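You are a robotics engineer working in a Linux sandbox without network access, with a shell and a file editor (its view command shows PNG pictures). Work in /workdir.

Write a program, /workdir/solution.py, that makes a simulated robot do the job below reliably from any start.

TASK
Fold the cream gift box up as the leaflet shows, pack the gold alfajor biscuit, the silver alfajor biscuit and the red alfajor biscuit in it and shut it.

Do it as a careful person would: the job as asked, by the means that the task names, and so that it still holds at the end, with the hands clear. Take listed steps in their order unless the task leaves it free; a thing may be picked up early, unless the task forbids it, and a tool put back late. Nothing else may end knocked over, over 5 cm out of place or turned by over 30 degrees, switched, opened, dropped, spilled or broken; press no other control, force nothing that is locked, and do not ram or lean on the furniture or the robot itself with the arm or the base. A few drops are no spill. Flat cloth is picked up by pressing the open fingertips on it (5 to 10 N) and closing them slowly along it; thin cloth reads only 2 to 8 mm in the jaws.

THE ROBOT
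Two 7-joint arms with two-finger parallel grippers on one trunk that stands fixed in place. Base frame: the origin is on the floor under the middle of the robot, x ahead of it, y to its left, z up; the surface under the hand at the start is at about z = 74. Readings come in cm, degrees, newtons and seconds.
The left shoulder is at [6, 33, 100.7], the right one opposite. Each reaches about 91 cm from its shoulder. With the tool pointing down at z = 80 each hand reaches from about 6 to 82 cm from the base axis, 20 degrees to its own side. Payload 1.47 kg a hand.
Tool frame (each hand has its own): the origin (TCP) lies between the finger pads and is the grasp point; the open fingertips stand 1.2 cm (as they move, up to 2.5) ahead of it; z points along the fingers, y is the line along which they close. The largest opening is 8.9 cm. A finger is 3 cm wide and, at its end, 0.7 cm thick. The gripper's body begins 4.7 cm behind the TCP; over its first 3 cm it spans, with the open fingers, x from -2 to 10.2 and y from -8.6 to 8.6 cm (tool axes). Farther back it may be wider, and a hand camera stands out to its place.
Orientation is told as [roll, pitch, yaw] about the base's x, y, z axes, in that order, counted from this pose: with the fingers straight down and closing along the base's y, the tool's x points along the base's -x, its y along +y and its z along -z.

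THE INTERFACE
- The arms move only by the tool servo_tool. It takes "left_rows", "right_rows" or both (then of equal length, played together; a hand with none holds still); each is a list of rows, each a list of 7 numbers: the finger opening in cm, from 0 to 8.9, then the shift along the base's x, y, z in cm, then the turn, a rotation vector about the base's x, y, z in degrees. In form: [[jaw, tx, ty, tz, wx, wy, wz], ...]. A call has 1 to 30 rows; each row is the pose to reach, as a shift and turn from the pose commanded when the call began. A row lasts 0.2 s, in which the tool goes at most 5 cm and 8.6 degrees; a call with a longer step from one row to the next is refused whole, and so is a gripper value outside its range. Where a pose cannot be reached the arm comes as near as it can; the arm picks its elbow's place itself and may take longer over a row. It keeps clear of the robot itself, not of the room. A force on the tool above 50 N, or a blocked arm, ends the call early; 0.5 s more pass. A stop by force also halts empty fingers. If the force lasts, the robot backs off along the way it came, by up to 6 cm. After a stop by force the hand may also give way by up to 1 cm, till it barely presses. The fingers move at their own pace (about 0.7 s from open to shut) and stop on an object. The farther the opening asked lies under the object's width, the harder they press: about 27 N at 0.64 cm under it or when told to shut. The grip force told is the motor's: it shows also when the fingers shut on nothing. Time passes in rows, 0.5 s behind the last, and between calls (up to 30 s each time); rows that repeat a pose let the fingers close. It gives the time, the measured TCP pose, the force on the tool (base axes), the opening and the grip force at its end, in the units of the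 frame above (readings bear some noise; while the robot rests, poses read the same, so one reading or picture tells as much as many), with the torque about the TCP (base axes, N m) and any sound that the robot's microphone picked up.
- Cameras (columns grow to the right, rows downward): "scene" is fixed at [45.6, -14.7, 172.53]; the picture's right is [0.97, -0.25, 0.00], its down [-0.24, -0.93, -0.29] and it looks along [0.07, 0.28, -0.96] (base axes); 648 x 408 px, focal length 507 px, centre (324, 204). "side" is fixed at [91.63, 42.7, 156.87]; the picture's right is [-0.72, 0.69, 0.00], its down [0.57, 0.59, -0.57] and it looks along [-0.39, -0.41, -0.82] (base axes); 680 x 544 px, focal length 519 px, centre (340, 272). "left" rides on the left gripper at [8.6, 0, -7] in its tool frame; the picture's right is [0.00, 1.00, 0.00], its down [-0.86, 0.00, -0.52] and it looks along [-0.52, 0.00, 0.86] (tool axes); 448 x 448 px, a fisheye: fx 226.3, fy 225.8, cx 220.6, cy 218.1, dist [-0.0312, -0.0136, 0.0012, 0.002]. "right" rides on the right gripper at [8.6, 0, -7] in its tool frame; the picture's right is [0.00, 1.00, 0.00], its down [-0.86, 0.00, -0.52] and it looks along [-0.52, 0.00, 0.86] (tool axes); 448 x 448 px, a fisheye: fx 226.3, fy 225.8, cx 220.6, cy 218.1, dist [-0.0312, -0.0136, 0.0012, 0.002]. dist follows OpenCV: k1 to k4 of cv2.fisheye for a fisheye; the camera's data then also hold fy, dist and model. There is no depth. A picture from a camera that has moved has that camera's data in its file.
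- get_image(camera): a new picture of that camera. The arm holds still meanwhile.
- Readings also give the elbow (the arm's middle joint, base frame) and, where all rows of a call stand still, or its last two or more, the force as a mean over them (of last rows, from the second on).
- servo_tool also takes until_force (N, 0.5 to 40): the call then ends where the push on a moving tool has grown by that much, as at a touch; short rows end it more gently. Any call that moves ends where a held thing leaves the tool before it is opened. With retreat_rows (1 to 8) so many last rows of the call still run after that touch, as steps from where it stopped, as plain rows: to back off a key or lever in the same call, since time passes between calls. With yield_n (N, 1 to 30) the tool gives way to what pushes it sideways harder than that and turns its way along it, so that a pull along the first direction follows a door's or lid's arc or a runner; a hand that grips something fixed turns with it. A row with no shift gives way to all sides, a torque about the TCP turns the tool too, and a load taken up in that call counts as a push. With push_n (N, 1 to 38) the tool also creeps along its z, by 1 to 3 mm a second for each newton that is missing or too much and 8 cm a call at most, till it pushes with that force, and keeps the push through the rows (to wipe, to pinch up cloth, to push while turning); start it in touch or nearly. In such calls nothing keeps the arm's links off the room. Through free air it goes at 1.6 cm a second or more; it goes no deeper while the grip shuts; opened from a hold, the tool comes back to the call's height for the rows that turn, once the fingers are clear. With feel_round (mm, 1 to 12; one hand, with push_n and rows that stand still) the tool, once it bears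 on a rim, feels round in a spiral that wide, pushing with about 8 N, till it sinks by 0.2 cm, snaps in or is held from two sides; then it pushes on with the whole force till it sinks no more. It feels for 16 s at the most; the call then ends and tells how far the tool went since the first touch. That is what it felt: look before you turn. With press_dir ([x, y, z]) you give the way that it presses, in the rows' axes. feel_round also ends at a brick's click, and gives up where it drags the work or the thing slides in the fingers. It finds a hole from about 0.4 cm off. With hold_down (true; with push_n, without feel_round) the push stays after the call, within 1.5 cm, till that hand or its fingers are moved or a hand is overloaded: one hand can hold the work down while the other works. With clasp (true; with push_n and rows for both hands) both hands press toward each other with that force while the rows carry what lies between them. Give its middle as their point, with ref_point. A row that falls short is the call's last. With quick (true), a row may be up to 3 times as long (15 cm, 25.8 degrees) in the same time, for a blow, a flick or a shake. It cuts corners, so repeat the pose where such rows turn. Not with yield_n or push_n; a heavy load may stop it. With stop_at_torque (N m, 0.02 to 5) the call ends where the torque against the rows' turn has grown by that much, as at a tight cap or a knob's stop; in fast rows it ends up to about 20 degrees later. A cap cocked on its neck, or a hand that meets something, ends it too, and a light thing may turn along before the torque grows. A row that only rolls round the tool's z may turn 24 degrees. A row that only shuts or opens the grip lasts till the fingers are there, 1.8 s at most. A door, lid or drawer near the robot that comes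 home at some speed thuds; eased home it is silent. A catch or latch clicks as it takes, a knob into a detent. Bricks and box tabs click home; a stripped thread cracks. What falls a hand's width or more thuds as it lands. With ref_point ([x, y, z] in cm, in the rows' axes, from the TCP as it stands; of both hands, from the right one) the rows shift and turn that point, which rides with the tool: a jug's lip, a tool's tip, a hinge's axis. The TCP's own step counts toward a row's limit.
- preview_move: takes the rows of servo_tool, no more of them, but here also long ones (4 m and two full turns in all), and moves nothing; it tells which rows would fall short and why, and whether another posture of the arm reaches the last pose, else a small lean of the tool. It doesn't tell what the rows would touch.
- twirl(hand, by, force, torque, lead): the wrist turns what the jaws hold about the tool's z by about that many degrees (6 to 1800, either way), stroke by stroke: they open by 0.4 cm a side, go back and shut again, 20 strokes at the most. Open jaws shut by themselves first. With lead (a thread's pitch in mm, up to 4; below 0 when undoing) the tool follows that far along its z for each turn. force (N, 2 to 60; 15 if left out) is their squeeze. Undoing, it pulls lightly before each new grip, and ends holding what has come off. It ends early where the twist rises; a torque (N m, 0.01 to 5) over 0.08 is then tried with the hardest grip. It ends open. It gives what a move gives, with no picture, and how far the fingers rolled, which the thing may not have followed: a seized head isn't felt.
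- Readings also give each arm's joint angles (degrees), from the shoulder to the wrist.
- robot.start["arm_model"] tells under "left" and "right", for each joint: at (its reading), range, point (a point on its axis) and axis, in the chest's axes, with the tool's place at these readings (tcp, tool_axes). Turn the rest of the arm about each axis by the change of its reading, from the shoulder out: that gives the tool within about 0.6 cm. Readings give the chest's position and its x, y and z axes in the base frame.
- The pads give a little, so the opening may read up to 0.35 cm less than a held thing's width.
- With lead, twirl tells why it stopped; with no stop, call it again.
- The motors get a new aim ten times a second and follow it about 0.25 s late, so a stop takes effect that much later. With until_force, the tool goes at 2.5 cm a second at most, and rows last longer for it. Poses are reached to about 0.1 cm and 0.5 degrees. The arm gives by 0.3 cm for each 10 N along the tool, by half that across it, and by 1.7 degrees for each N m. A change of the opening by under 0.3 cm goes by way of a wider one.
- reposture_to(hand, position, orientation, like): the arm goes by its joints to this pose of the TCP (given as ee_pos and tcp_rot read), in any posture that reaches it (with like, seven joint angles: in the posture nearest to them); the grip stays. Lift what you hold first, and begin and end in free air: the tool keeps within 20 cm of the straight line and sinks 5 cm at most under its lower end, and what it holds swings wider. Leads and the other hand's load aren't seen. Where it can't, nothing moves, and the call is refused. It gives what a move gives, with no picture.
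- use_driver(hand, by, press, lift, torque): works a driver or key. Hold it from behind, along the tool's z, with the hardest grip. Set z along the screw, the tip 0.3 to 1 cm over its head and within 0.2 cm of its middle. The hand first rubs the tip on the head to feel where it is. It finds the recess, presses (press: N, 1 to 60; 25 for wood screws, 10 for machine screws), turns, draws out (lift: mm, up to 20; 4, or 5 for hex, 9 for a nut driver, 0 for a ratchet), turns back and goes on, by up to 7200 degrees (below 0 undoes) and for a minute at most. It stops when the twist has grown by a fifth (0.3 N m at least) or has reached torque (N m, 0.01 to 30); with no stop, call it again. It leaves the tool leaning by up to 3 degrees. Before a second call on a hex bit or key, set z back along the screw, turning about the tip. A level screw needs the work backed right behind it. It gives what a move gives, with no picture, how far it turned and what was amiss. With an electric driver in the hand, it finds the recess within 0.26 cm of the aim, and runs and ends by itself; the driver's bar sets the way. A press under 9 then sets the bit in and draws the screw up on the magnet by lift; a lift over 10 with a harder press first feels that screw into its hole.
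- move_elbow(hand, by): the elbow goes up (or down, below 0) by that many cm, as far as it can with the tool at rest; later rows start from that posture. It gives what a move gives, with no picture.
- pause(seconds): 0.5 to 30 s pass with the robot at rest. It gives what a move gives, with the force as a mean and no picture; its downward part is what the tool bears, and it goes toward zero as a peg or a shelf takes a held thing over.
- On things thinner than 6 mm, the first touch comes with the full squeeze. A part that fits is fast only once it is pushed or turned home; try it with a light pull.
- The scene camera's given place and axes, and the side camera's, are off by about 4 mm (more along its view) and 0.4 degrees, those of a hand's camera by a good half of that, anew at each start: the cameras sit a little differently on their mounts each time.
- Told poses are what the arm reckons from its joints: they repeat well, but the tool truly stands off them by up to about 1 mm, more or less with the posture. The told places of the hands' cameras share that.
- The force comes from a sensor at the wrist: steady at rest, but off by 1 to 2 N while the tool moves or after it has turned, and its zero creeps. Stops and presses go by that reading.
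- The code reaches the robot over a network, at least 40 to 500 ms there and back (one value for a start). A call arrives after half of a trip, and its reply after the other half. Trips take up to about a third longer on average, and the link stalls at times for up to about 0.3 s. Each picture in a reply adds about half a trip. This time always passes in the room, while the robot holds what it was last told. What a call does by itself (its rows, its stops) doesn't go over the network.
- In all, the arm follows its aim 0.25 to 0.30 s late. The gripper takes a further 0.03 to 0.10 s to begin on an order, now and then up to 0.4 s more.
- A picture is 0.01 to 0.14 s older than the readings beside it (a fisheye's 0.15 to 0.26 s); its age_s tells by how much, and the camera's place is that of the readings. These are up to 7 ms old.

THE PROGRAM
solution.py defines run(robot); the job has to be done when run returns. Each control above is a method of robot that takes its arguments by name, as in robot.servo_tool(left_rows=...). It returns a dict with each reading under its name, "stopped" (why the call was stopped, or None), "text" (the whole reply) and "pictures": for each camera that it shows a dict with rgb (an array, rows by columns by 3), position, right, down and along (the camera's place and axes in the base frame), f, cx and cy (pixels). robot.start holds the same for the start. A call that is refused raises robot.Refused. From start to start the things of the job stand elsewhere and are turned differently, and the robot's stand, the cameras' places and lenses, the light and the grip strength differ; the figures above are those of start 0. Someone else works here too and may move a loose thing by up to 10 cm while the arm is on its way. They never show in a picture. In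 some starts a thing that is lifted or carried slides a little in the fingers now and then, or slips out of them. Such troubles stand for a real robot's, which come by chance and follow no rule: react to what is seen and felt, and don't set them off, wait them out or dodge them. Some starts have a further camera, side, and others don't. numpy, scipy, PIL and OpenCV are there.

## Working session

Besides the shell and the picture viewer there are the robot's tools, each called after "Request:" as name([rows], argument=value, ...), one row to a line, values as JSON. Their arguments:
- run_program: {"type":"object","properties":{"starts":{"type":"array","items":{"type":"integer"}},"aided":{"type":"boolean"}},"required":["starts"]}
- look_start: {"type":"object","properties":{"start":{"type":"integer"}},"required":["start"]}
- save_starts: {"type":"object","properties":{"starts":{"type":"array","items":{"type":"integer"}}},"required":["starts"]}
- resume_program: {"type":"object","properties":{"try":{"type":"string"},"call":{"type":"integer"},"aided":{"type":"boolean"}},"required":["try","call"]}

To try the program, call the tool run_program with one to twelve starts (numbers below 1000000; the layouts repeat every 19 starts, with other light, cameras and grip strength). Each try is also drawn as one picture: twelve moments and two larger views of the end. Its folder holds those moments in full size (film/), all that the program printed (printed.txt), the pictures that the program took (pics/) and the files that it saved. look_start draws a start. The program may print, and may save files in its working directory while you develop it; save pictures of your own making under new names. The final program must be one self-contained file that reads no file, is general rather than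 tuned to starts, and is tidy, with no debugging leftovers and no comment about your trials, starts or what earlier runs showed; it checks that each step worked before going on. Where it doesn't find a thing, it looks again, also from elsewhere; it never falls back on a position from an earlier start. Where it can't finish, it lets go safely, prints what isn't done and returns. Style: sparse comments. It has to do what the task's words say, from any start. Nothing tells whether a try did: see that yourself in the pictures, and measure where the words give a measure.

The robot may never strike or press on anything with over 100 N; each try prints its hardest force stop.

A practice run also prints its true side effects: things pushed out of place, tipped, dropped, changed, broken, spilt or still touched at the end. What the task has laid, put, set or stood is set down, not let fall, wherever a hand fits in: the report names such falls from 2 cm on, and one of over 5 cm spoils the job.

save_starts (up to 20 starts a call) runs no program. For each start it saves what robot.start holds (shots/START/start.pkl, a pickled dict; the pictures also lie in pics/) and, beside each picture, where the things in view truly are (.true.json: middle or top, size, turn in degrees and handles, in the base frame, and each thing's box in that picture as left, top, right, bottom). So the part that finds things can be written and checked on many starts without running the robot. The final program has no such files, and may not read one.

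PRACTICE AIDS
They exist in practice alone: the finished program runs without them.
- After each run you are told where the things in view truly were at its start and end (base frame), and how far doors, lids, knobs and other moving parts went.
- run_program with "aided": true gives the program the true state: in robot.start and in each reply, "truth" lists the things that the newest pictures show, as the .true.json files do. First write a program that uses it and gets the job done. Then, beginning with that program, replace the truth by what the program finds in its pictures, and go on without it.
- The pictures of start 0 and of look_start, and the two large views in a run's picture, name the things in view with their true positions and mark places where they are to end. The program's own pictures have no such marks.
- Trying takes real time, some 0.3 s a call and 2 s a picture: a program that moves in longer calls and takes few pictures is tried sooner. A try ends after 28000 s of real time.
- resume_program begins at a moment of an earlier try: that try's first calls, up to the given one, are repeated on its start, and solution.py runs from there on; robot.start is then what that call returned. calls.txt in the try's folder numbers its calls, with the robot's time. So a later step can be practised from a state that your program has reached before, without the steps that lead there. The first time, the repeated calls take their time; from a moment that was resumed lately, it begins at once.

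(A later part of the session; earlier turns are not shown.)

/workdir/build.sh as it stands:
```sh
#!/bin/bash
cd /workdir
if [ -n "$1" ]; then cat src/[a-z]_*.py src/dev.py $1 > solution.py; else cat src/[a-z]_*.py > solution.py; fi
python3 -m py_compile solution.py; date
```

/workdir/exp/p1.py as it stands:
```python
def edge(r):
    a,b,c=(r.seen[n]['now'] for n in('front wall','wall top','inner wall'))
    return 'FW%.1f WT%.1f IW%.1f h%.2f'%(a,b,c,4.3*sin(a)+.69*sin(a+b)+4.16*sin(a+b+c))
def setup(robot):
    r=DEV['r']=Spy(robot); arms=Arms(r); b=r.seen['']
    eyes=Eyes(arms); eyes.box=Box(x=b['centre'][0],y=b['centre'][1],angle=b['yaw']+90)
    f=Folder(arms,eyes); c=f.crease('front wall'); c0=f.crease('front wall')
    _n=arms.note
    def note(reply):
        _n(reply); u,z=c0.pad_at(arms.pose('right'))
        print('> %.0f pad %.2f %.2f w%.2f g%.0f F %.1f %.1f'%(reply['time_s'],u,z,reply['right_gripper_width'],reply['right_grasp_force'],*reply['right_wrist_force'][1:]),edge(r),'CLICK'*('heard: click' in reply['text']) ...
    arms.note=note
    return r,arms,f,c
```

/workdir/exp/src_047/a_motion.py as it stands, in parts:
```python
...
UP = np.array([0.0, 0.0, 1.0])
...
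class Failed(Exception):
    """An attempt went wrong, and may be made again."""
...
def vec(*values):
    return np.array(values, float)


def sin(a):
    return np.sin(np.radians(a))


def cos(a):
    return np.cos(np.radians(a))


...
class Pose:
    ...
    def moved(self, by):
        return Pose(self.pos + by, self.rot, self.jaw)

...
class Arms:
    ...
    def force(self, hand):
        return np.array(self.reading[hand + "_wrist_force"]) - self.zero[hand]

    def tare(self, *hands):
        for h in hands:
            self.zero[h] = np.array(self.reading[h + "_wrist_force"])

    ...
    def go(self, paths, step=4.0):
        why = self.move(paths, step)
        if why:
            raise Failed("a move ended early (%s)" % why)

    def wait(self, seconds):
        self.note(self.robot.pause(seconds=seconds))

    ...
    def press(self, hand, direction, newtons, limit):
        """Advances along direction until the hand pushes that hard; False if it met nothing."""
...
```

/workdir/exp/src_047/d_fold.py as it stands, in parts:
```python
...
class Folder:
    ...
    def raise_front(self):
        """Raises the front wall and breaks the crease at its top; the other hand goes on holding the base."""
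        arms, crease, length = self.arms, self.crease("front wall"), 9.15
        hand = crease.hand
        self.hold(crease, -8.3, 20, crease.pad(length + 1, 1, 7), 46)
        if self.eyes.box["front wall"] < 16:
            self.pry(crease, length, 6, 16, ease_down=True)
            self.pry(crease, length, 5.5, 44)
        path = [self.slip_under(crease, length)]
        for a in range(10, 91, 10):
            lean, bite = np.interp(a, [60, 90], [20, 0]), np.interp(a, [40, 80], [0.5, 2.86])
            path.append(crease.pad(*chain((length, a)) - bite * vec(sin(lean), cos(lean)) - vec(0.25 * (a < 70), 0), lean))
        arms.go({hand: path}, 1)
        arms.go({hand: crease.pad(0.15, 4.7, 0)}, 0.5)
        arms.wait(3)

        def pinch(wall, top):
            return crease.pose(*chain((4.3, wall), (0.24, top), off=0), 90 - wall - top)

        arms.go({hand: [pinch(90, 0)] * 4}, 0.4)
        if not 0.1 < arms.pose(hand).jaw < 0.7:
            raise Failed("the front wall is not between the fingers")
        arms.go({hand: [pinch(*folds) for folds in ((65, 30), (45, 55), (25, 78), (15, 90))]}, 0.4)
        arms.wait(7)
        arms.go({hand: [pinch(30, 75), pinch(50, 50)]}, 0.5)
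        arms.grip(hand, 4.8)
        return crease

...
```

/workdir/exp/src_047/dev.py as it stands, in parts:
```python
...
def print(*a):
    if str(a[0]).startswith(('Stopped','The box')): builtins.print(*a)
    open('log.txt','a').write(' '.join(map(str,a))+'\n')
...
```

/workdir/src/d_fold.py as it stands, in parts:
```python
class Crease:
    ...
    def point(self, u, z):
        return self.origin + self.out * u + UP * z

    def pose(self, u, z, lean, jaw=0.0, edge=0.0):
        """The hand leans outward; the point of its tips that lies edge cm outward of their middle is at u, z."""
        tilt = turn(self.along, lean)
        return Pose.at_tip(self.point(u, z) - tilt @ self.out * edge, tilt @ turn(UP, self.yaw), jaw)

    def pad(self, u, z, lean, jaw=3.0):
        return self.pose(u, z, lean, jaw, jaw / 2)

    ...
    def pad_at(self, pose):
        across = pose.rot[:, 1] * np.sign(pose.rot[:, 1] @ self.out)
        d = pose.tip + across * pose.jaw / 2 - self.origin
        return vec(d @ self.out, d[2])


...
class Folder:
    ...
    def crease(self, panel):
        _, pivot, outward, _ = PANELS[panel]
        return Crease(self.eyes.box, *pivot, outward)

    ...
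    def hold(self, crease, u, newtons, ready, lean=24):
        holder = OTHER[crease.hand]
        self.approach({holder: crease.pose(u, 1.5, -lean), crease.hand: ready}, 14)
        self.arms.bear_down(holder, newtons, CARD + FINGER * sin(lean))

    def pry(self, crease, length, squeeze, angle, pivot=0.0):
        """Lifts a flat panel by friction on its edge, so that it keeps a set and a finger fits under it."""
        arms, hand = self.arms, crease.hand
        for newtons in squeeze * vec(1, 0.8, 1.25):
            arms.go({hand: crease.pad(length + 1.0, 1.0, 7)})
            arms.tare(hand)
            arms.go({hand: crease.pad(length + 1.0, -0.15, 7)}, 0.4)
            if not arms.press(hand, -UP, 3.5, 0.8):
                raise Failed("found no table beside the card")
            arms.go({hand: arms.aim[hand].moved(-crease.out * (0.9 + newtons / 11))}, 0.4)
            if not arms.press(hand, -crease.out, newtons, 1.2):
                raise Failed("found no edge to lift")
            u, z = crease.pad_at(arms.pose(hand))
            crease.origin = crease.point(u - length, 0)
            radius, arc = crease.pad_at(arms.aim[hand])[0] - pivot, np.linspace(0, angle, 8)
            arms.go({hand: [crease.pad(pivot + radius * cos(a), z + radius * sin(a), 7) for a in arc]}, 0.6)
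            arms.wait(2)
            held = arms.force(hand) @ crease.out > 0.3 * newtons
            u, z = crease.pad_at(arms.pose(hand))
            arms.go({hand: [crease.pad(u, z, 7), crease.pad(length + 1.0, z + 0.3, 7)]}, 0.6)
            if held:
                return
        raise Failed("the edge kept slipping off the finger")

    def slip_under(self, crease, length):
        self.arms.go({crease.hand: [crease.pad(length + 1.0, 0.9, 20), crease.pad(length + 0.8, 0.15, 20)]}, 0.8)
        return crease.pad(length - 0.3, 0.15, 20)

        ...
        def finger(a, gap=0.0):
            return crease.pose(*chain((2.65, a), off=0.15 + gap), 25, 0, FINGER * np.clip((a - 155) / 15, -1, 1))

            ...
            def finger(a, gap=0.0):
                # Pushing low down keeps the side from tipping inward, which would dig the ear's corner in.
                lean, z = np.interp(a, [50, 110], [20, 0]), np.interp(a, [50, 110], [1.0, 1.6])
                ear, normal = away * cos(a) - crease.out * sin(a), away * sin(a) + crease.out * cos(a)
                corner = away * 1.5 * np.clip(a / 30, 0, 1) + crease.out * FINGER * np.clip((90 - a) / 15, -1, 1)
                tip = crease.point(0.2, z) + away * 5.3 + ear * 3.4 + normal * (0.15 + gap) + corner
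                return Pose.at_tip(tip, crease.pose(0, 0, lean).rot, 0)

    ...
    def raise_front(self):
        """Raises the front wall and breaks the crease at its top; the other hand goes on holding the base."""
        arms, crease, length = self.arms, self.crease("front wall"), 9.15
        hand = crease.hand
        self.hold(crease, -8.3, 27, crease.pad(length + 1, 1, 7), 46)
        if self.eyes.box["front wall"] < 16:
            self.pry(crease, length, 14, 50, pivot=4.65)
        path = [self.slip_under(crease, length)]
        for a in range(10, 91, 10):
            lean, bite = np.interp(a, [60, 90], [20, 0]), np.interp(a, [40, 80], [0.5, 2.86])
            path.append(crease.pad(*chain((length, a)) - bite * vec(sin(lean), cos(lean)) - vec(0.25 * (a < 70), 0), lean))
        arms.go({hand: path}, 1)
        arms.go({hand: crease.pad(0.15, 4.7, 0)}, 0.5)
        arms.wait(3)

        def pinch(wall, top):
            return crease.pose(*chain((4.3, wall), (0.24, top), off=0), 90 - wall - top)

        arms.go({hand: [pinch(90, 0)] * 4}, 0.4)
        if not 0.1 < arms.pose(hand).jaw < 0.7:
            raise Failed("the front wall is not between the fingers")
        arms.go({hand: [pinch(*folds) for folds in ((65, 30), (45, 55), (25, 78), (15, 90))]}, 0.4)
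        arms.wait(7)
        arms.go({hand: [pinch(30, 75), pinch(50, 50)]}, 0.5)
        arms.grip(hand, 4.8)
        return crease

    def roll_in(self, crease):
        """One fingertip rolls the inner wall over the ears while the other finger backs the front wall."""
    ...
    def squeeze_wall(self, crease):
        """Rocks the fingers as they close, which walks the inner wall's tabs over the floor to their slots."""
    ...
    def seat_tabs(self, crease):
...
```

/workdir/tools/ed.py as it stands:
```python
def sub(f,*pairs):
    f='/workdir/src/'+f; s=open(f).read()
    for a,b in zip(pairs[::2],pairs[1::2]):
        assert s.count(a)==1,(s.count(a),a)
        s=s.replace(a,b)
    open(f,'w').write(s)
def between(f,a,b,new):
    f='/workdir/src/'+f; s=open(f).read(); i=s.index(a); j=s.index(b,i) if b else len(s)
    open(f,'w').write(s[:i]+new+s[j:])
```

Request:
resume_program(try="047_start36", call=328, aided=true)

```text
start 36: the program ran to its end; ended at 625 s after 13 calls; force stops 0; side effects: gift is still touched; picture: runs/052_start36/film.png
truly, at the start (base frame, cm): cream gift box middle [63.3, -3.3, 74.1], turned 117.0 degrees; alfajor biscuit middle [54.1, 19.4, 74.9], turned -62.0 degrees; cream gift box inside top [63.2, -3.4, 74.3], turned 117.0 degrees; alfajor biscuit middle [77.5, -24.6, 74.9], turned 77.0 degrees; alfajor biscuit middle [71.7, 21.0, 74.9], turned 85.0 degrees; cream gift box right front ear middle [64.8, 11.3, 74.1], turned to -0.0 degrees (shut 90.0, open 0.0); cream gift box right side middle [57.7, 7.6, 74.1], turned to 0.0 degrees (shut 90.0, open 0.0); cream gift box right back ear middle [50.8, 4.0, 74.1], turned to 0.0 degrees (shut 90.0, open 0.0); cream gift box lid flap middle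 [43.8, -13.4, 74.1], turned to 0.0 degrees (shut 90.0, open 0.0); cream gift box right lid wing middle [44.5, -0.4, 74.1], turned to 0.0 degrees (shut 90.0, open 0.0); cream gift box front wall middle [70.3, 0.3, 74.1], turned to -0.0 degrees (shut 90.0, open 0.0); cream gift box wall top middle [72.5, 1.4, 74.1], turned to -0.0 degrees (shut 90.0, open 0.0); cream gift box inner wall middle [74.7, 2.5, 74.1], turned to -0.0 degrees (shut 90.0, open 0.0); cream gift box lid middle [49.9, -10.3, 74.1], turned to -0.0 degrees (shut 90.0, open 0.0); cream gift box back wall middle [56.4, -6.9, 74.1], turned to -0.0 degrees (shut 90.0, open 0.0); cream gift box left lid wing middle [54.8, -20.4, 74.1], turned to 0.0 degrees (shut 90.0, open 0.0)
truly, at the end (base frame, cm): cream gift box middle [55.7, -3.5, 74.1], turned 0.0 degrees; cream gift box inside top [55.7, -3.3, 74.3], turned 0.0 degrees; alfajor biscuit middle [77.5, -24.6, 74.9], turned 77.0 degrees; alfajor biscuit middle [68.2, 32.5, 74.9], turned 59.0 degrees; cream gift box back wall middle [55.7, 4.4, 74.1], turned to 0.2 degrees (shut 90.0, open 0.0); cream gift box front wall middle [55.8, -11.3, 74.4], turned to 7.0 degrees (shut 90.0, open 0.0); cream gift box inner wall middle [55.8, -15.3, 76.7], turned to -0.4 degrees (shut 90.0, open 0.0); cream gift box wall top middle [55.8, -13.6, 74.9], turned to 40.5 degrees (shut 90.0, open 0.0); cream gift box left back ear middle [47.7, 2.2, 76.6], turned to 83.2 degrees (shut 90.0, open 0.0); cream gift box right back ear middle [64.1, 2.2, 76.8], turned to 82.9 degrees (shut 90.0, open 0.0); cream gift box left front ear middle [48.0, -9.0, 76.6], turned to 85.2 degrees (shut 90.0, open 0.0); cream gift box right front ear middle [63.8, -9.0, 76.9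], turned to 85.6 degrees (shut 90.0, open 0.0); cream gift box lid middle [55.7, 11.7, 74.2], turned to -0.1 degrees (shut 90.0, open 0.0); cream gift box left side middle [45.3, -3.5, 76.3], turned to 82.6 degrees (shut 90.0, open 0.0); cream gift box right side middle [66.5, -3.5, 76.2], turned to 75.1 degrees (shut 90.0, open 0.0); cream gift box right lid wing middle [67.0, 11.9, 74.2], turned to 0.1 degrees (shut 90.0, open 0.0)
truly, parts that move: cream gift box right front ear turns from 90 (shut) to 0 (open) degrees: -0 at the start, -0 to 85.7 on the way, 85.6 at the end; cream gift box right side turns from 90 (shut) to 0 (open) degrees: 0 at the start, 0 to 75.1 on the way, 75.1 at the end; cream gift box right back ear turns from 90 (shut) to 0 (open) degrees: 0 at the start, 0 to 83 on the way, 82.9 at the end; cream gift box lid flap turns from 90 (shut) to 0 (open) degrees: 0 at the start, 0 to 0 on the way, 0 at the end; cream gift box right lid wing turns from 90 (shut) to 0 (open) degrees: 0 at the start, 0 to 0.1 on the way, 0.1 at the end; cream gift box front wall turns from 90 (shut) to 0 (open) degrees: -0 at the start, -0 to 7 on the way, 7 at the end; cream gift box wall top turns from 90 (shut) to 0 (open) degrees: -0 at the start, -0.1 to 40.5 on the way, 40.5 at the end; cream gift box inner wall turns from 90 (shut) to 0 (open) degrees: -0 at the start, -0.4 to 14.9 on the way, -0.4 at the end
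```

```bash
cd /workdir; grep '^>' $(ls -d runs/* | tail -1)/log.txt | tail -n +4
```

```text
> 601 pad 9.02 0.08 w3.36 g7 F -13.1 8.7 FW-0.0 WT-0.1 IW0.1 h-0.00 
> 604 pad 8.14 2.63 w3.39 g9 F -16.3 5.0 FW2.2 WT15.2 IW14.9 h2.59 
> 607 pad 8.02 2.65 w3.36 g8 F -14.8 4.7 FW1.2 WT17.8 IW14.9 h2.63 
> 610 pad 10.08 2.95 w3.00 g0 F 0.4 0.0 FW0.4 WT3.9 IW0.0 h0.39 
> 612 pad 9.85 0.24 w3.00 g0 F -0.2 3.2 FW0.4 WT3.9 IW0.0 h0.39 
> 616 pad 0.03 6.42 w3.00 g0 F 0.3 0.3 FW7.0 WT40.5 IW-0.4 h4.08 
> 618 pad 0.06 4.64 w3.00 g0 F 0.4 0.3 FW7.0 WT40.5 IW-0.4 h4.08 
> 622 pad 0.06 4.67 w3.00 g0 F 0.3 0.0 FW7.0 WT40.5 IW-0.4 h4.08 
> 624 pad -0.07 4.70 w0.00 g17 F 0.5 0.1 FW7.0 WT40.5 IW-0.4 h4.08 
```

```bash
cd /workdir && cat > exp/p2.py <<'E'
def grab(arms,c,length,newtons,lean):
    hand='right'
    arms.go({hand: [c.pad(length + 1.0, c.pad_at(arms.aim[hand])[1], lean),c.pad(length + 1.0, 1.0, lean)]})
    arms.tare(hand)
    arms.go({hand: c.pad(length + 1.0, -0.23+.65*sin(lean), lean)}, 0.4)
    arms.press(hand, -UP, 3.5, 0.8)
    arms.go({hand: arms.aim[hand].moved(-c.out * (0.9 + newtons / 11))}, 0.4)
    arms.press(hand, -c.out, newtons, 1.2)
    u, z = c.pad_at(arms.pose(hand))
    c.origin = c.point(u - length, 0)
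    return c.pad_at(arms.aim[hand])[0],z
def run(robot):
    r,arms,f,c=setup(robot); H='right'
    c.origin=c.point(-0.2,0)
    h=lambda: float(edge(r).split('h')[1])
    for l0,l1,N in ((1,1,5.5),(1,15,5.5),(7,20,5.5),(7,7,7.5),(-3,7,5.5),(7,7,5.5),(3,3,7)):
        R,z=grab(arms,c,9.15,7,7)
        arms.go({H:[c.pad(R*cos(a),z+R*sin(a),7) for a in (3,6,9,12,12,12)]},.6)
        arms.go({H:c.pad(R,.45,7)},.3); u,z=c.pad_at(arms.pose(H)); arms.go({H:[c.pad(u,z,7),c.pad(10.15,z+.3,7)]},.6)
        s=h(); R,z=grab(arms,c,9.15,N,l0); out=['%.2f'%z]
        for a in (4,12,16,19,22,25):
            arms.go({H:c.pad(R*cos(a),z+R*sin(a),np.interp(a,[4,16],[l0,l1]))},.6); out.append('%.2f/%.1f'%(h()-c.pad_at(arms.pose(H))[1],arms.force(H)@c.out))
            if h()<.4: break
        print('>>',l0,l1,N,'set',s,*out,edge(r))
        if h()>.4: arms.go({H:[c.pad(R*cos(a),z+R*sin(a),7) for a in (19,12,6,2)]},.6)
E
./build.sh "exp/p1.py exp/p2.py"
```

```text
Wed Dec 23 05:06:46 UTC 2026
```

Request:
resume_program(try="047_start36", call=328, aided=true)

```text
start 36: the program ran to its end; ended at 786 s after 134 calls; force stops 0; side effects: gift is still touched; picture: runs/053_start36/film.png
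truly, at the start (base frame, cm): cream gift box middle [63.3, -3.3, 74.1], turned 117.0 degrees; alfajor biscuit middle [54.1, 19.4, 74.9], turned -62.0 degrees; cream gift box inside top [63.2, -3.4, 74.3], turned 117.0 degrees; alfajor biscuit middle [77.5, -24.6, 74.9], turned 77.0 degrees; alfajor biscuit middle [71.7, 21.0, 74.9], turned 85.0 degrees; cream gift box right front ear middle [64.8, 11.3, 74.1], turned to -0.0 degrees (shut 90.0, open 0.0); cream gift box right side middle [57.7, 7.6, 74.1], turned to 0.0 degrees (shut 90.0, open 0.0); cream gift box right back ear middle [50.8, 4.0, 74.1], turned to 0.0 degrees (shut 90.0, open 0.0); cream gift box lid flap middle [43.8, -13.4, 74.1], turned to 0.0 degrees (shut 90.0, open 0.0); cream gift box right lid wing middle [44.5, -0.4, 74.1], turned to 0.0 degrees (shut 90.0, open 0.0); cream gift box front wall middle [70.3, 0.3, 74.1], turned to -0.0 degrees (shut 90.0, open 0.0); cream gift box wall top middle [72.5, 1.4, 74.1], turned to -0.0 degrees (shut 90.0, open 0.0); cream gift box inner wall middle [74.7, 2.5, 74.1], turned to -0.0 degrees (shut 90.0, open 0.0); cream gift box lid middle [49.9, -10.3, 74.1], turned to -0.0 degrees (shut 90.0, open 0.0); cream gift box back wall middle [56.4, -6.9, 74.1], turned to -0.0 degrees (shut 90.0, open 0.0); cream gift box left lid wing middle [54.8, -20.4, 74.1], turned to 0.0 degrees (shut 90.0, open 0.0)
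truly, at the end (base frame, cm): cream gift box middle [55.7, -3.4, 74.1], turned 0.0 degrees; cream gift box inside top [55.7, -3.2, 74.3], turned 0.0 degrees; alfajor biscuit middle [77.5, -24.6, 74.9], turned 77.0 degrees; alfajor biscuit middle [68.2, 32.5, 74.9], turned 59.0 degrees; cream gift box front wall middle [55.6, -11.2, 74.2], turned to -0.0 degrees (shut 90.0, open 0.0); cream gift box back wall middle [55.7, 4.4, 74.2], turned to 0.3 degrees (shut 90.0, open 0.0); cream gift box wall top middle [55.6, -13.7, 74.1], turned to -0.0 degrees (shut 90.0, open 0.0); cream gift box inner wall middle [55.6, -16.1, 74.2], turned to 0.2 degrees (shut 90.0, open 0.0); cream gift box left front ear middle [47.9, -8.9, 76.6], turned to 85.0 degrees (shut 90.0, open 0.0); cream gift box left back ear middle [47.7, 2.3, 76.6], turned to 83.0 degrees (shut 90.0, open 0.0); cream gift box right front ear middle [63.7, -8.9, 76.9], turned to 85.5 degrees (shut 90.0, open 0.0); cream gift box right back ear middle [64.0, 2.2, 76.8], turned to 82.8 degrees (shut 90.0, open 0.0); cream gift box lid middle [55.7, 11.7, 74.2], turned to -0.3 degrees (shut 90.0, open 0.0); cream gift box left side middle [45.2, -3.3, 76.3], turned to 82.4 degrees (shut 90.0, open 0.0); cream gift box right side middle [66.4, -3.4, 76.2], turned to 75.1 degrees (shut 90.0, open 0.0); cream gift box right lid wing middle [67.0, 12.0, 74.2], turned to 0.1 degrees (shut 90.0, open 0.0)
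truly, parts that move: cream gift box right front ear turns from 90 (shut) to 0 (open) degrees: -0 at the start, -0 to 85.7 on the way, 85.5 at the end; cream gift box right side turns from 90 (shut) to 0 (open) degrees: 0 at the start, 0 to 75.1 on the way, 75.1 at the end; cream gift box right back ear turns from 90 (shut) to 0 (open) degrees: 0 at the start, 0 to 83 on the way, 82.8 at the end; cream gift box lid flap turns from 90 (shut) to 0 (open) degrees: 0 at the start, 0 to 0 on the way, 0 at the end; cream gift box right lid wing turns from 90 (shut) to 0 (open) degrees: 0 at the start, 0 to 0.1 on the way, 0.1 at the end; cream gift box front wall turns from 90 (shut) to 0 (open) degrees: -0 at the start, -0.1 to 15.2 on the way, -0 at the end; cream gift box wall top turns from 90 (shut) to 0 (open) degrees: -0 at the start, -0.1 to 10 on the way, -0 at the end; cream gift box inner wall turns from 90 (shut) to 0 (open) degrees: -0 at the start, -0 to 8.7 on the way, 0.2 at the end
```

```bash
cd /workdir; grep '^>>' $(ls -d runs/* | tail -1)/log.txt
```

```text
>> 1 1 5.5 set 0.25 0.09 -0.08/3.8 -0.08/3.7 -2.37/-0.0 FW-0.0 WT0.5 IW0.7 h0.09
>> 1 15 5.5 set 0.3 0.31 -0.96/0.0 FW-0.0 WT-0.0 IW-0.0 h-0.00
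>> 7 20 5.5 set 0.16 0.11 0.04/4.0 0.03/5.1 -0.05/4.5 -0.09/4.2 -3.33/-0.3 FW0.0 WT0.1 IW0.2 h0.02
>> 7 7 7.5 set 0.24 0.09 0.13/5.4 0.13/5.1 0.17/5.9 0.17/5.1 0.15/5.7 0.17/4.6 FW15.2 WT10.0 IW8.7 h3.74
>> -3 7 5.5 set 0.46 0.33 -0.95/0.1 FW-0.0 WT-0.1 IW0.1 h-0.00
>> 7 7 5.5 set -0.0 0.36 -0.95/0.0 FW-0.0 WT-0.1 IW0.1 h-0.00
>> 3 3 7 set 0.01 0.35 -1.00/0.4 FW-0.0 WT-0.0 IW0.2 h0.01
```

```bash
cd /workdir && python3 - <<'E'
s=open('exp/p2.py').read()
s=s[:s.index("    for l0,l1,N")]+'''    for zz,dr in ((.55,0),(.65,0),(.75,0),(.85,0),(.95,0),(.65,.2),(.8,.2),(.7,0)):
        R,z=grab(arms,c,9.15,7,7); s0=h()
        arms.go({H:[c.pad(R*cos(a),z+R*sin(a),7) for a in (3,6,9,11,11,11)]},.6)
        arms.go({H:c.pad(R+dr,zz,7)},.3); u,z=c.pad_at(arms.pose(H)); e=edge(r); arms.go({H:[c.pad(u,z,7),c.pad(10.15,z+.3,7)]},.6)
        print('>>',zz,dr,'s0',s0,'z%.2f'%z,e,'->',edge(r))
        if zz!=.7: arms.go({H:[c.pad(10.15,1.3,7),c.pad(8,1.3,7),c.pad(8,1.3,7),c.pad(8,0.1,7),c.pad(8,0.1,7),c.pad(8,0.1,7),c.pad(8,1.3,7)]},.6)
    R,z=grab(arms,c,9.15,6.5,7); out=[]
    for a in (4,12,18,24,30,37,44):
        arms.go({H:c.pad(R*cos(a),z+R*sin(a),7)},.6); out.append('%.2f/%.1f'%(h()-c.pad_at(arms.pose(H))[1],arms.force(H)@c.out))
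    print('>>',*out,edge(r))
'''
open('exp/p2.py','w').write(s)
E
./build.sh "exp/p1.py exp/p2.py"
```

```text
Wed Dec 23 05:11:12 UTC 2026
```

Request:
resume_program(try="047_start36", call=328, aided=true)

```text
start 36: the program ran to its end; ended at 728 s after 78 calls; force stops 0; side effects: gift is still touched; gift inner is still touched; picture: runs/054_start36/film.png
truly, at the start (base frame, cm): cream gift box middle [63.3, -3.3, 74.1], turned 117.0 degrees; alfajor biscuit middle [54.1, 19.4, 74.9], turned -62.0 degrees; cream gift box inside top [63.2, -3.4, 74.3], turned 117.0 degrees; alfajor biscuit middle [77.5, -24.6, 74.9], turned 77.0 degrees; alfajor biscuit middle [71.7, 21.0, 74.9], turned 85.0 degrees; cream gift box right front ear middle [64.8, 11.3, 74.1], turned to -0.0 degrees (shut 90.0, open 0.0); cream gift box right side middle [57.7, 7.6, 74.1], turned to 0.0 degrees (shut 90.0, open 0.0); cream gift box right back ear middle [50.8, 4.0, 74.1], turned to 0.0 degrees (shut 90.0, open 0.0); cream gift box lid flap middle [43.8, -13.4, 74.1], turned to 0.0 degrees (shut 90.0, open 0.0); cream gift box right lid wing middle [44.5, -0.4, 74.1], turned to 0.0 degrees (shut 90.0, open 0.0); cream gift box front wall middle [70.3, 0.3, 74.1], turned to -0.0 degrees (shut 90.0, open 0.0); cream gift box wall top middle [72.5, 1.4, 74.1], turned to -0.0 degrees (shut 90.0, open 0.0); cream gift box inner wall middle [74.7, 2.5, 74.1], turned to -0.0 degrees (shut 90.0, open 0.0); cream gift box lid middle [49.9, -10.3, 74.1], turned to -0.0 degrees (shut 90.0, open 0.0); cream gift box back wall middle [56.4, -6.9, 74.1], turned to -0.0 degrees (shut 90.0, open 0.0); cream gift box left lid wing middle [54.8, -20.4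, 74.1], turned to 0.0 degrees (shut 90.0, open 0.0)
truly, at the end (base frame, cm): cream gift box middle [55.6, -3.5, 74.1], turned 0.0 degrees; alfajor biscuit middle [52.2, 32.0, 74.9], turned -62.0 degrees; cream gift box inside top [55.6, -3.3, 74.3], turned 0.0 degrees; alfajor biscuit middle [77.5, -24.6, 74.9], turned 77.0 degrees; alfajor biscuit middle [68.2, 32.5, 74.9], turned 59.0 degrees; cream gift box inner wall middle [55.5, -14.4, 78.8], turned to 9.0 degrees (shut 90.0, open 0.0); cream gift box back wall middle [55.7, 4.4, 74.1], turned to 0.2 degrees (shut 90.0, open 0.0); cream gift box wall top middle [55.5, -12.9, 76.8], turned to 10.4 degrees (shut 90.0, open 0.0); cream gift box front wall middle [55.5, -10.9, 75.4], turned to 34.5 degrees (shut 90.0, open 0.0); cream gift box left back ear middle [47.6, 2.2, 76.6], turned to 83.1 degrees (shut 90.0, open 0.0); cream gift box right back ear middle [64.0, 2.1, 76.8], turned to 82.8 degrees (shut 90.0, open 0.0); cream gift box lid middle [55.7, 11.7, 74.2], turned to -0.1 degrees (shut 90.0, open 0.0); cream gift box left front ear middle [47.8, -9.0, 76.6], turned to 85.1 degrees (shut 90.0, open 0.0); cream gift box right front ear middle [63.6, -9.1, 76.9], turned to 85.6 degrees (shut 90.0, open 0.0); cream gift box left side middle [45.2, -3.4, 76.3], turned to 82.5 degrees (shut 90.0, open 0.0); cream gift box right side middle [66.3, -3.5, 76.2], turned to 75.1 degrees (shut 90.0, open 0.0)
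truly, parts that move: cream gift box right front ear turns from 90 (shut) to 0 (open) degrees: -0 at the start, -0 to 85.7 on the way, 85.6 at the end; cream gift box right side turns from 90 (shut) to 0 (open) degrees: 0 at the start, 0 to 75.1 on the way, 75.1 at the end; cream gift box right back ear turns from 90 (shut) to 0 (open) degrees: 0 at the start, 0 to 83 on the way, 82.8 at the end; cream gift box lid flap turns from 90 (shut) to 0 (open) degrees: 0 at the start, 0 to 0 on the way, 0 at the end; cream gift box right lid wing turns from 90 (shut) to 0 (open) degrees: 0 at the start, 0 to 0.1 on the way, 0.1 at the end; cream gift box front wall turns from 90 (shut) to 0 (open) degrees: -0 at the start, -0 to 34.5 on the way, 34.5 at the end; cream gift box wall top turns from 90 (shut) to 0 (open) degrees: -0 at the start, -0.1 to 10.4 on the way, 10.4 at the end; cream gift box inner wall turns from 90 (shut) to 0 (open) degrees: -0 at the start, -0 to 9 on the way, 9 at the end
```

```bash
cd /workdir; grep '^>>' $(ls -d runs/* | tail -1)/log.txt
```

```text
>> 0.55 0 s0 -0.0 z0.52 FW0.6 WT2.0 IW2.1 h0.42 -> FW0.6 WT1.4 IW1.4 h0.32
>> 0.65 0 s0 0.0 z0.59 FW0.8 WT2.3 IW2.3 h0.49 -> FW0.8 WT1.3 IW1.3 h0.33
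>> 0.75 0 s0 0.0 z0.70 FW1.2 WT2.6 IW2.6 h0.60 -> FW1.2 WT1.3 IW1.3 h0.40
>> 0.85 0 s0 0.0 z0.82 FW1.8 WT2.7 IW2.7 h0.71 -> FW1.0 WT1.3 IW1.3 h0.36
>> 0.95 0 s0 0.0 z0.82 FW1.8 WT2.7 IW2.7 h0.71 -> FW1.0 WT1.2 IW1.3 h0.36
>> 0.65 0.2 s0 0.0 z0.57 FW1.0 WT1.9 IW1.9 h0.46 -> FW0.9 WT1.3 IW1.4 h0.36
>> 0.8 0.2 s0 0.0 z0.75 FW1.7 WT2.4 IW2.4 h0.65 -> FW1.1 WT1.3 IW1.4 h0.39
>> 0.7 0 s0 0.0 z0.61 FW1.0 WT2.3 IW2.4 h0.53 -> FW1.0 WT1.4 IW1.4 h0.38
>> 0.17/5.6 0.19/5.9 0.20/5.2 0.22/5.2 0.24/4.8 0.24/4.5 0.27/4.9 FW34.5 WT10.4 IW9.0 h6.28
```

```bash
cd /workdir && python3 - <<'E'
exec(open('tools/ed.py').read())
s=open('src/d_fold.py').read()
a=s.index('    def pry('); b=s.index('    def slip_under')
s=s[:a]+'''    def lift_edge(self, crease, length, squeeze, angle, ease_down=False):
        """Lifts a flat panel by friction on its edge and lets it go again; False if it slipped off."""
        arms, hand = self.arms, crease.hand
        arms.go({hand: crease.pad(length + 1.0, 1.0, 7)})
        arms.tare(hand)
        arms.go({hand: crease.pad(length + 1.0, -0.15, 7)}, 0.4)
        if not arms.press(hand, -UP, 3.5, 0.8):
            raise Failed("found no table beside the card")
        arms.go({hand: arms.aim[hand].moved(-crease.out * (0.9 + squeeze / 11))}, 0.4)
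        if not arms.press(hand, -crease.out, squeeze, 1.2):
            raise Failed("found no edge to lift")
        u, z = crease.pad_at(arms.pose(hand))
        crease.origin = crease.point(u - length, 0)
        radius = crease.pad_at(arms.aim[hand])[0]
        arms.go({hand: [crease.pad(radius * cos(a), z + radius * sin(a), 7) for a in np.linspace(0, angle, 8)]}, 0.6)
        arms.wait(2)
        held = arms.force(hand) @ crease.out > 0.3 * squeeze
        if ease_down and held:
            arms.go({hand: crease.pad(radius + 0.1, 0.8, 7)}, 0.3)
        u, z = crease.pad_at(arms.pose(hand))
        arms.go({hand: [crease.pad(u, z, 7), crease.pad(length + 1.0, z + 0.3, 7)]}, 0.6)
        return held

    def pry(self, crease, length, squeeze, angle):
        """Gives a flat panel a set, so that a finger fits under it.

        A long panel is first lifted a little and eased down, which leaves its edge higher on the finger.
        """
        for newtons in squeeze * vec(1, 1.2, 0.85, 1.1):
            if length > 5:
                self.lift_edge(crease, length, newtons, 11, ease_down=True)
            if self.lift_edge(crease, length, newtons, angle):
                return
        raise Failed("the edge kept slipping off the finger")

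'''+s[b:]
open('src/d_fold.py','w').write(s)
sub('d_fold.py','self.hold(crease, -8.3, 27,','self.hold(crease, -8.3, 20,','self.pry(crease, length, 14, 50, pivot=4.65)','self.pry(crease, length, 6.5, 44)')
E
cat > exp/p2.py <<'E'
def run(robot):
    r,arms,f,c=setup(robot)
    f.hold=lambda *a: None
    f.eyes.box['y']+=0.1
    try:
        c=f.raise_front(); print('> roll'); f.roll_in(c); print('> squeeze'); f.squeeze_wall(c); print('> seat'); f.seat_tabs(c)
    except Failed: pass
E
./build.sh "exp/p1.py exp/p2.py"
```

```text
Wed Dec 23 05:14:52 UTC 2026
```

Request:
resume_program(try="047_start36", call=328, aided=true)

```text
start 36: the program ran to its end; ended at 707 s after 47 calls; force stops 0; side effects: gift is still touched; gift roll is still touched; picture: runs/055_start36/film.png
truly, at the start (base frame, cm): cream gift box middle [63.3, -3.3, 74.1], turned 117.0 degrees; alfajor biscuit middle [54.1, 19.4, 74.9], turned -62.0 degrees; cream gift box inside top [63.2, -3.4, 74.3], turned 117.0 degrees; alfajor biscuit middle [77.5, -24.6, 74.9], turned 77.0 degrees; alfajor biscuit middle [71.7, 21.0, 74.9], turned 85.0 degrees; cream gift box right front ear middle [64.8, 11.3, 74.1], turned to -0.0 degrees (shut 90.0, open 0.0); cream gift box right side middle [57.7, 7.6, 74.1], turned to 0.0 degrees (shut 90.0, open 0.0); cream gift box right back ear middle [50.8, 4.0, 74.1], turned to 0.0 degrees (shut 90.0, open 0.0); cream gift box lid flap middle [43.8, -13.4, 74.1], turned to 0.0 degrees (shut 90.0, open 0.0); cream gift box right lid wing middle [44.5, -0.4, 74.1], turned to 0.0 degrees (shut 90.0, open 0.0); cream gift box front wall middle [70.3, 0.3, 74.1], turned to -0.0 degrees (shut 90.0, open 0.0); cream gift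 box wall top middle [72.5, 1.4, 74.1], turned to -0.0 degrees (shut 90.0, open 0.0); cream gift box inner wall middle [74.7, 2.5, 74.1], turned to -0.0 degrees (shut 90.0, open 0.0); cream gift box lid middle [49.9, -10.3, 74.1], turned to -0.0 degrees (shut 90.0, open 0.0); cream gift box back wall middle [56.4, -6.9, 74.1], turned to -0.0 degrees (shut 90.0, open 0.0); cream gift box left lid wing middle [54.8, -20.4, 74.1], turned to 0.0 degrees (shut 90.0, open 0.0)
truly, at the end (base frame, cm): cream gift box middle [55.6, -3.6, 74.1], turned 0.0 degrees; cream gift box inside top [55.6, -3.4, 74.3], turned 0.0 degrees; alfajor biscuit middle [77.5, -24.6, 74.9], turned 77.0 degrees; alfajor biscuit middle [68.2, 32.5, 74.9], turned 59.0 degrees; cream gift box wall top middle [55.6, -8.8, 78.4], turned to 89.8 degrees (shut 90.0, open 0.0); cream gift box back wall middle [55.6, 4.3, 74.1], turned to 0.2 degrees (shut 90.0, open 0.0); cream gift box inner wall middle [55.6, -8.5, 76.3], turned to 89.3 degrees (shut 90.0, open 0.0); cream gift box front wall middle [55.6, -9.2, 76.3], turned to 90.6 degrees (shut 90.0, open 0.0); cream gift box right back ear middle [63.4, 2.0, 76.3], turned to 82.9 degrees (shut 90.0, open 0.0); cream gift box left back ear middle [47.9, 2.1, 76.3], turned to 83.1 degrees (shut 90.0, open 0.0); cream gift box left front ear middle [48.2, -8.9, 76.3], turned to 90.3 degrees (shut 90.0, open 0.0); cream gift box right front ear middle [63.1, -8.9, 76.3], turned to 90.3 degrees (shut 90.0, open 0.0); cream gift box lid middle [55.7, 11.6, 74.2], turned to -0.2 degrees (shut 90.0, open 0.0); cream gift box right side middle [65.8, -3.6, 76.3], turned to 89.2 degrees (shut 90.0, open 0.0); cream gift box left side middle [45.5, -3.6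, 76.3], turned to 89.2 degrees (shut 90.0, open 0.0); cream gift box right lid wing middle [66.9, 11.8, 74.2], turned to 0.1 degrees (shut 90.0, open 0.0)
truly, parts that move: cream gift box right front ear turns from 90 (shut) to 0 (open) degrees: -0 at the start, -0 to 111.7 on the way, 90.3 at the end; cream gift box right side turns from 90 (shut) to 0 (open) degrees: 0 at the start, 0 to 90.3 on the way, 89.2 at the end; cream gift box right back ear turns from 90 (shut) to 0 (open) degrees: 0 at the start, 0 to 83 on the way, 82.9 at the end; cream gift box lid flap turns from 90 (shut) to 0 (open) degrees: 0 at the start, 0 to 0 on the way, 0 at the end; cream gift box right lid wing turns from 90 (shut) to 0 (open) degrees: 0 at the start, 0 to 0.1 on the way, 0.1 at the end; cream gift box front wall turns from 90 (shut) to 0 (open) degrees: -0 at the start, -0 to 91.3 on the way, 90.6 at the end; cream gift box wall top turns from 90 (shut) to 0 (open) degrees: -0 at the start, -0.5 to 97.8 on the way, 89.8 at the end; cream gift box inner wall turns from 90 (shut) to 0 (open) degrees: -0 at the start, -1.4 to 105.6 on the way, 89.3 at the end
```

```bash
cd /workdir; grep '^>' $(ls -d runs/* | tail -1)/log.txt | grep -v 'pad \(10\.\|9\.9\)'
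```

```text
> 603 pad 8.98 0.09 w3.15 g3 F -5.7 6.7 FW0.0 WT-0.1 IW0.1 h-0.00 
> 605 pad 8.80 1.63 w3.09 g2 F -4.1 -0.4 FW6.3 WT3.9 IW3.3 h1.57 
> 608 pad 8.80 1.63 w3.09 g3 F -4.1 -0.1 FW6.3 WT3.9 IW3.3 h1.57 
> 610 pad 8.95 0.74 w3.09 g2 F -2.6 0.2 FW2.0 WT2.2 IW2.2 h0.66 
> 618 pad 8.99 0.09 w3.15 g4 F -6.5 7.2 FW0.3 WT1.1 IW1.1 h0.22 
> 622 pad 6.51 6.03 w3.12 g3 F -5.2 2.1 FW32.9 WT11.2 IW9.9 h6.18 
> 625 pad 6.50 6.04 w3.12 g3 F -5.0 2.3 FW33.1 WT11.2 IW9.9 h6.20 
> 630 pad 9.84 0.26 w3.00 g0 F 0.2 1.8 FW8.2 WT-0.5 IW0.0 h1.26 
> 635 pad 0.08 6.47 w3.03 g2 F -2.1 -0.5 FW87.3 WT5.0 IW3.9 h9.12 
> 637 pad 0.01 4.92 w3.09 g2 F -2.6 5.1 FW90.6 WT2.5 IW1.5 h9.14 
> 640 pad 0.08 4.70 w3.03 g1 F -1.9 0.4 FW89.8 WT2.2 IW1.4 h9.14 
> 643 pad 0.06 4.69 w0.33 g19 F -1.7 0.1 FW90.6 WT0.7 IW-1.4 h9.15 
> 647 pad 4.25 1.78 w0.36 g19 F -2.8 6.1 FW18.2 WT76.9 IW9.6 h6.05 
> 655 pad 4.23 1.73 w0.33 g19 F -2.2 4.8 FW17.7 WT79.7 IW7.3 h6.02 
> 657 pad 2.79 3.73 w0.27 g19 F -2.2 2.4 FW50.7 WT47.7 IW1.8 h8.10 
> 659 pad 4.95 4.25 w4.77 g0 F 0.4 0.0 FW42.6 WT45.3 IW1.5 h7.76 
> roll
> 662 pad 9.66 3.24 w4.77 g0 F 0.6 0.0 FW42.6 WT45.3 IW1.5 h7.76 
> 666 pad 6.12 4.53 w4.71 g0 F 0.3 0.0 FW55.0 WT46.0 IW1.5 h8.26 
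> 668 pad 3.26 4.46 w4.71 g0 F -0.4 0.0 FW71.2 WT55.3 IW2.3 h7.87 
> 671 pad 1.25 3.36 w4.77 g0 F -0.8 1.8 FW84.2 WT65.4 IW5.2 h6.40 
> 673 pad 0.35 2.16 w4.83 g2 F -1.7 6.3 FW91.2 WT72.9 IW11.0 h4.84 
> 674 pad 0.03 2.03 w4.35 g3 F -2.4 11.0 FW91.3 WT82.5 IW14.8 h3.75 
> 676 pad 0.03 1.22 w2.88 g5 F -2.0 6.6 FW90.6 WT97.8 IW43.3 h0.93 
> 678 pad 0.07 1.22 w2.28 g12 F -0.7 5.7 FW90.2 WT97.7 IW57.3 h0.43 
> squeeze
> 680 pad 0.26 1.52 w2.52 g13 F -2.6 6.1 FW90.6 WT95.6 IW59.8 h0.42 
> 683 pad 0.11 1.38 w1.80 g18 F 1.6 6.4 FW88.4 WT83.6 IW80.9 h0.42 
> 685 pad 0.10 1.49 w1.35 g17 F 3.2 6.9 FW89.0 WT72.7 IW99.1 h0.41 
> 688 pad 0.16 1.41 w1.17 g22 F 6.9 5.1 FW89.6 WT73.1 IW105.6 h0.35 
> 690 pad 0.16 1.40 w0.99 g21 F -5.2 10.9 FW90.6 WT79.4 IW101.1 h0.26 CLICK
> 694 pad 0.14 1.39 w0.99 g22 F -4.8 10.7 FW90.6 WT79.4 IW101.1 h0.26 
> 696 pad 0.09 0.81 w0.99 g3 F -1.4 3.9 FW89.5 WT80.3 IW99.3 h0.26 
> 698 pad 1.57 0.91 w3.96 g0 F 0.6 0.0 FW89.4 WT80.4 IW98.5 h0.26 
> seat
> 701 pad -0.67 5.59 w0.00 g18 F 0.6 0.0 FW89.4 WT80.4 IW98.5 h0.26 
> 702 pad -0.78 4.54 w0.00 g18 F -2.9 24.5 FW90.6 WT88.7 IW90.3 h0.15 
> 706 pad -0.79 4.53 w0.00 g18 F -2.8 24.3 FW90.6 WT89.7 IW89.3 h0.14 
```

```bash
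cd /workdir && cat > exp/p2.py <<'E'
def grab(arms,c,length,newtons,down=3.5,step=.4,lean=7):
    hand='right'
    arms.go({hand: [c.pad(length + 1.0, c.pad_at(arms.aim[hand])[1], lean),c.pad(length + 1.0, 1.0, lean)]})
    arms.tare(hand)
    arms.go({hand: c.pad(length + 1.0, -0.15, lean)}, 0.4)
    arms.press(hand, -UP, down, 0.8)
    arms.go({hand: arms.aim[hand].moved(-c.out * (0.9 + newtons / 11))}, step)
    arms.press(hand, -c.out, newtons, 1.2)
    u, z = c.pad_at(arms.pose(hand))
    c.origin = c.point(u - length, 0)
    return c.pad_at(arms.aim[hand])[0],z
def run(robot):
    r,arms,f,c=setup(robot); H='right'
    c.origin=c.point(-0.2,0)
    h=lambda: float(edge(r).split('h')[1])
    for v in [(3.5,.4,7)]+[(3.5,.4,7),(3.5,.1,7),(1.3,.4,7),(1.3,.1,7),(3.5,.1,12)]*2:
        s0=h(); R,z=grab(arms,c,9.15,6.5,*v); s1=h(); F=arms.force(H)
        arms.go({H:[c.pad(R*cos(a),z+R*sin(a),7) for a in (0,3,6,9,11,11,11)]},.6); b=h()-c.pad_at(arms.pose(H))[1]
        arms.go({H:c.pad(R+.1,.8,7)},.3); u,z2=c.pad_at(arms.pose(H)); arms.go({H:[c.pad(u,z2,7),c.pad(10.15,z2+.3,7)]},.6)
        print('>>',v,'set',s0,'engaged',s1,'z%.2f'%z,F,'bite %.2f'%b)
E
./build.sh "exp/p1.py exp/p2.py"
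```

```text
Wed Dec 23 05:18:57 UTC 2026
```

Request:
resume_program(try="047_start36", call=328, aided=true)

```text
start 36: the program ran to its end; ended at 738 s after 83 calls; force stops 0; side effects: gift is still touched; picture: runs/056_start36/film.png
truly, at the start (base frame, cm): cream gift box middle [63.3, -3.3, 74.1], turned 117.0 degrees; alfajor biscuit middle [54.1, 19.4, 74.9], turned -62.0 degrees; cream gift box inside top [63.2, -3.4, 74.3], turned 117.0 degrees; alfajor biscuit middle [77.5, -24.6, 74.9], turned 77.0 degrees; alfajor biscuit middle [71.7, 21.0, 74.9], turned 85.0 degrees; cream gift box right front ear middle [64.8, 11.3, 74.1], turned to -0.0 degrees (shut 90.0, open 0.0); cream gift box right side middle [57.7, 7.6, 74.1], turned to 0.0 degrees (shut 90.0, open 0.0); cream gift box right back ear middle [50.8, 4.0, 74.1], turned to 0.0 degrees (shut 90.0, open 0.0); cream gift box lid flap middle [43.8, -13.4, 74.1], turned to 0.0 degrees (shut 90.0, open 0.0); cream gift box right lid wing middle [44.5, -0.4, 74.1], turned to 0.0 degrees (shut 90.0, open 0.0); cream gift box front wall middle [70.3, 0.3, 74.1], turned to -0.0 degrees (shut 90.0, open 0.0); cream gift box wall top middle [72.5, 1.4, 74.1], turned to -0.0 degrees (shut 90.0, open 0.0); cream gift box inner wall middle [74.7, 2.5, 74.1], turned to -0.0 degrees (shut 90.0, open 0.0); cream gift box lid middle [49.9, -10.3, 74.1], turned to -0.0 degrees (shut 90.0, open 0.0); cream gift box back wall middle [56.4, -6.9, 74.1], turned to -0.0 degrees (shut 90.0, open 0.0); cream gift box left lid wing middle [54.8, -20.4, 74.1], turned to 0.0 degrees (shut 90.0, open 0.0)
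truly, at the end (base frame, cm): cream gift box middle [55.6, -3.5, 74.1], turned 0.0 degrees; cream gift box inside top [55.6, -3.3, 74.3], turned 0.0 degrees; alfajor biscuit middle [77.5, -24.6, 74.9], turned 77.0 degrees; alfajor biscuit middle [68.2, 32.5, 74.9], turned 59.0 degrees; cream gift box inner wall middle [55.5, -16.2, 74.3], turned to 1.2 degrees (shut 90.0, open 0.0); cream gift box back wall middle [55.7, 4.3, 74.1], turned to 0.1 degrees (shut 90.0, open 0.0); cream gift box wall top middle [55.5, -13.8, 74.2], turned to 1.1 degrees (shut 90.0, open 0.0); cream gift box front wall middle [55.5, -11.3, 74.2], turned to 0.7 degrees (shut 90.0, open 0.0); cream gift box left back ear middle [47.6, 2.2, 76.6], turned to 83.1 degrees (shut 90.0, open 0.0); cream gift box right back ear middle [64.0, 2.1, 76.8], turned to 82.8 degrees (shut 90.0, open 0.0); cream gift box lid middle [55.7, 11.6, 74.2], turned to -0.1 degrees (shut 90.0, open 0.0); cream gift box left side middle [45.2, -3.4, 76.3], turned to 82.5 degrees (shut 90.0, open 0.0); cream gift box right side middle [66.3, -3.6, 76.2], turned to 75.1 degrees (shut 90.0, open 0.0); cream gift box left front ear middle [47.8, -9.0, 76.6], turned to 85.1 degrees (shut 90.0, open 0.0); cream gift box right front ear middle [63.6, -9.1, 76.9], turned to 85.6 degrees (shut 90.0, open 0.0); cream gift box right lid wing middle [67.0, 11.8, 74.2], turned to 0.1 degrees (shut 90.0, open 0.0)
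truly, parts that move: cream gift box right front ear turns from 90 (shut) to 0 (open) degrees: -0 at the start, -0 to 85.7 on the way, 85.6 at the end; cream gift box right side turns from 90 (shut) to 0 (open) degrees: 0 at the start, 0 to 75.1 on the way, 75.1 at the end; cream gift box right back ear turns from 90 (shut) to 0 (open) degrees: 0 at the start, 0 to 83 on the way, 82.8 at the end; cream gift box lid flap turns from 90 (shut) to 0 (open) degrees: 0 at the start, 0 to 0 on the way, 0 at the end; cream gift box right lid wing turns from 90 (shut) to 0 (open) degrees: 0 at the start, 0 to 0.1 on the way, 0.1 at the end; cream gift box front wall turns from 90 (shut) to 0 (open) degrees: -0 at the start, -0 to 7.8 on the way, 0.7 at the end; cream gift box wall top turns from 90 (shut) to 0 (open) degrees: -0 at the start, -0.1 to 4.4 on the way, 1.1 at the end; cream gift box inner wall turns from 90 (shut) to 0 (open) degrees: -0 at the start, -0 to 3.8 on the way, 1.2 at the end
```

```bash
cd /workdir; grep '^>>' $(ls -d runs/* | tail -1)/log.txt
```

```text
>> (3.5, 0.4, 7) set 0.01 engaged -0.0 z0.10 [-3.  -7.   5.2] bite -0.08
>> (3.5, 0.4, 7) set 0.37 engaged 0.24 z0.12 [-1.4 -6.6  6.5] bite 0.16
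>> (3.5, 0.1, 7) set 0.29 engaged 0.23 z0.10 [-1.3 -6.2  6.2] bite 0.18
>> (1.3, 0.4, 7) set 0.29 engaged 0.24 z0.11 [-2.3 -6.2  4.5] bite 0.15
>> (1.3, 0.1, 7) set 0.29 engaged 0.23 z0.10 [-0.5 -5.3  1.3] bite 0.13
>> (3.5, 0.1, 12) set 0.28 engaged 0.27 z0.15 [-2.3 -6.3  5.6] bite 0.12
>> (3.5, 0.4, 7) set 0.32 engaged 0.23 z0.09 [-2.  -6.6  6. ] bite 0.16
>> (3.5, 0.1, 7) set 0.29 engaged 0.23 z0.11 [-2.6 -6.5  5.3] bite 0.11
>> (1.3, 0.4, 7) set 0.29 engaged 0.24 z0.11 [-0.8 -5.6  3.8] bite 0.17
>> (1.3, 0.1, 7) set 0.28 engaged 0.23 z0.09 [-0.6 -5.6  4. ] bite 0.14
>> (3.5, 0.1, 12) set 0.29 engaged 0.29 z0.14 [-1.1 -6.2  6.3] bite 0.19
```

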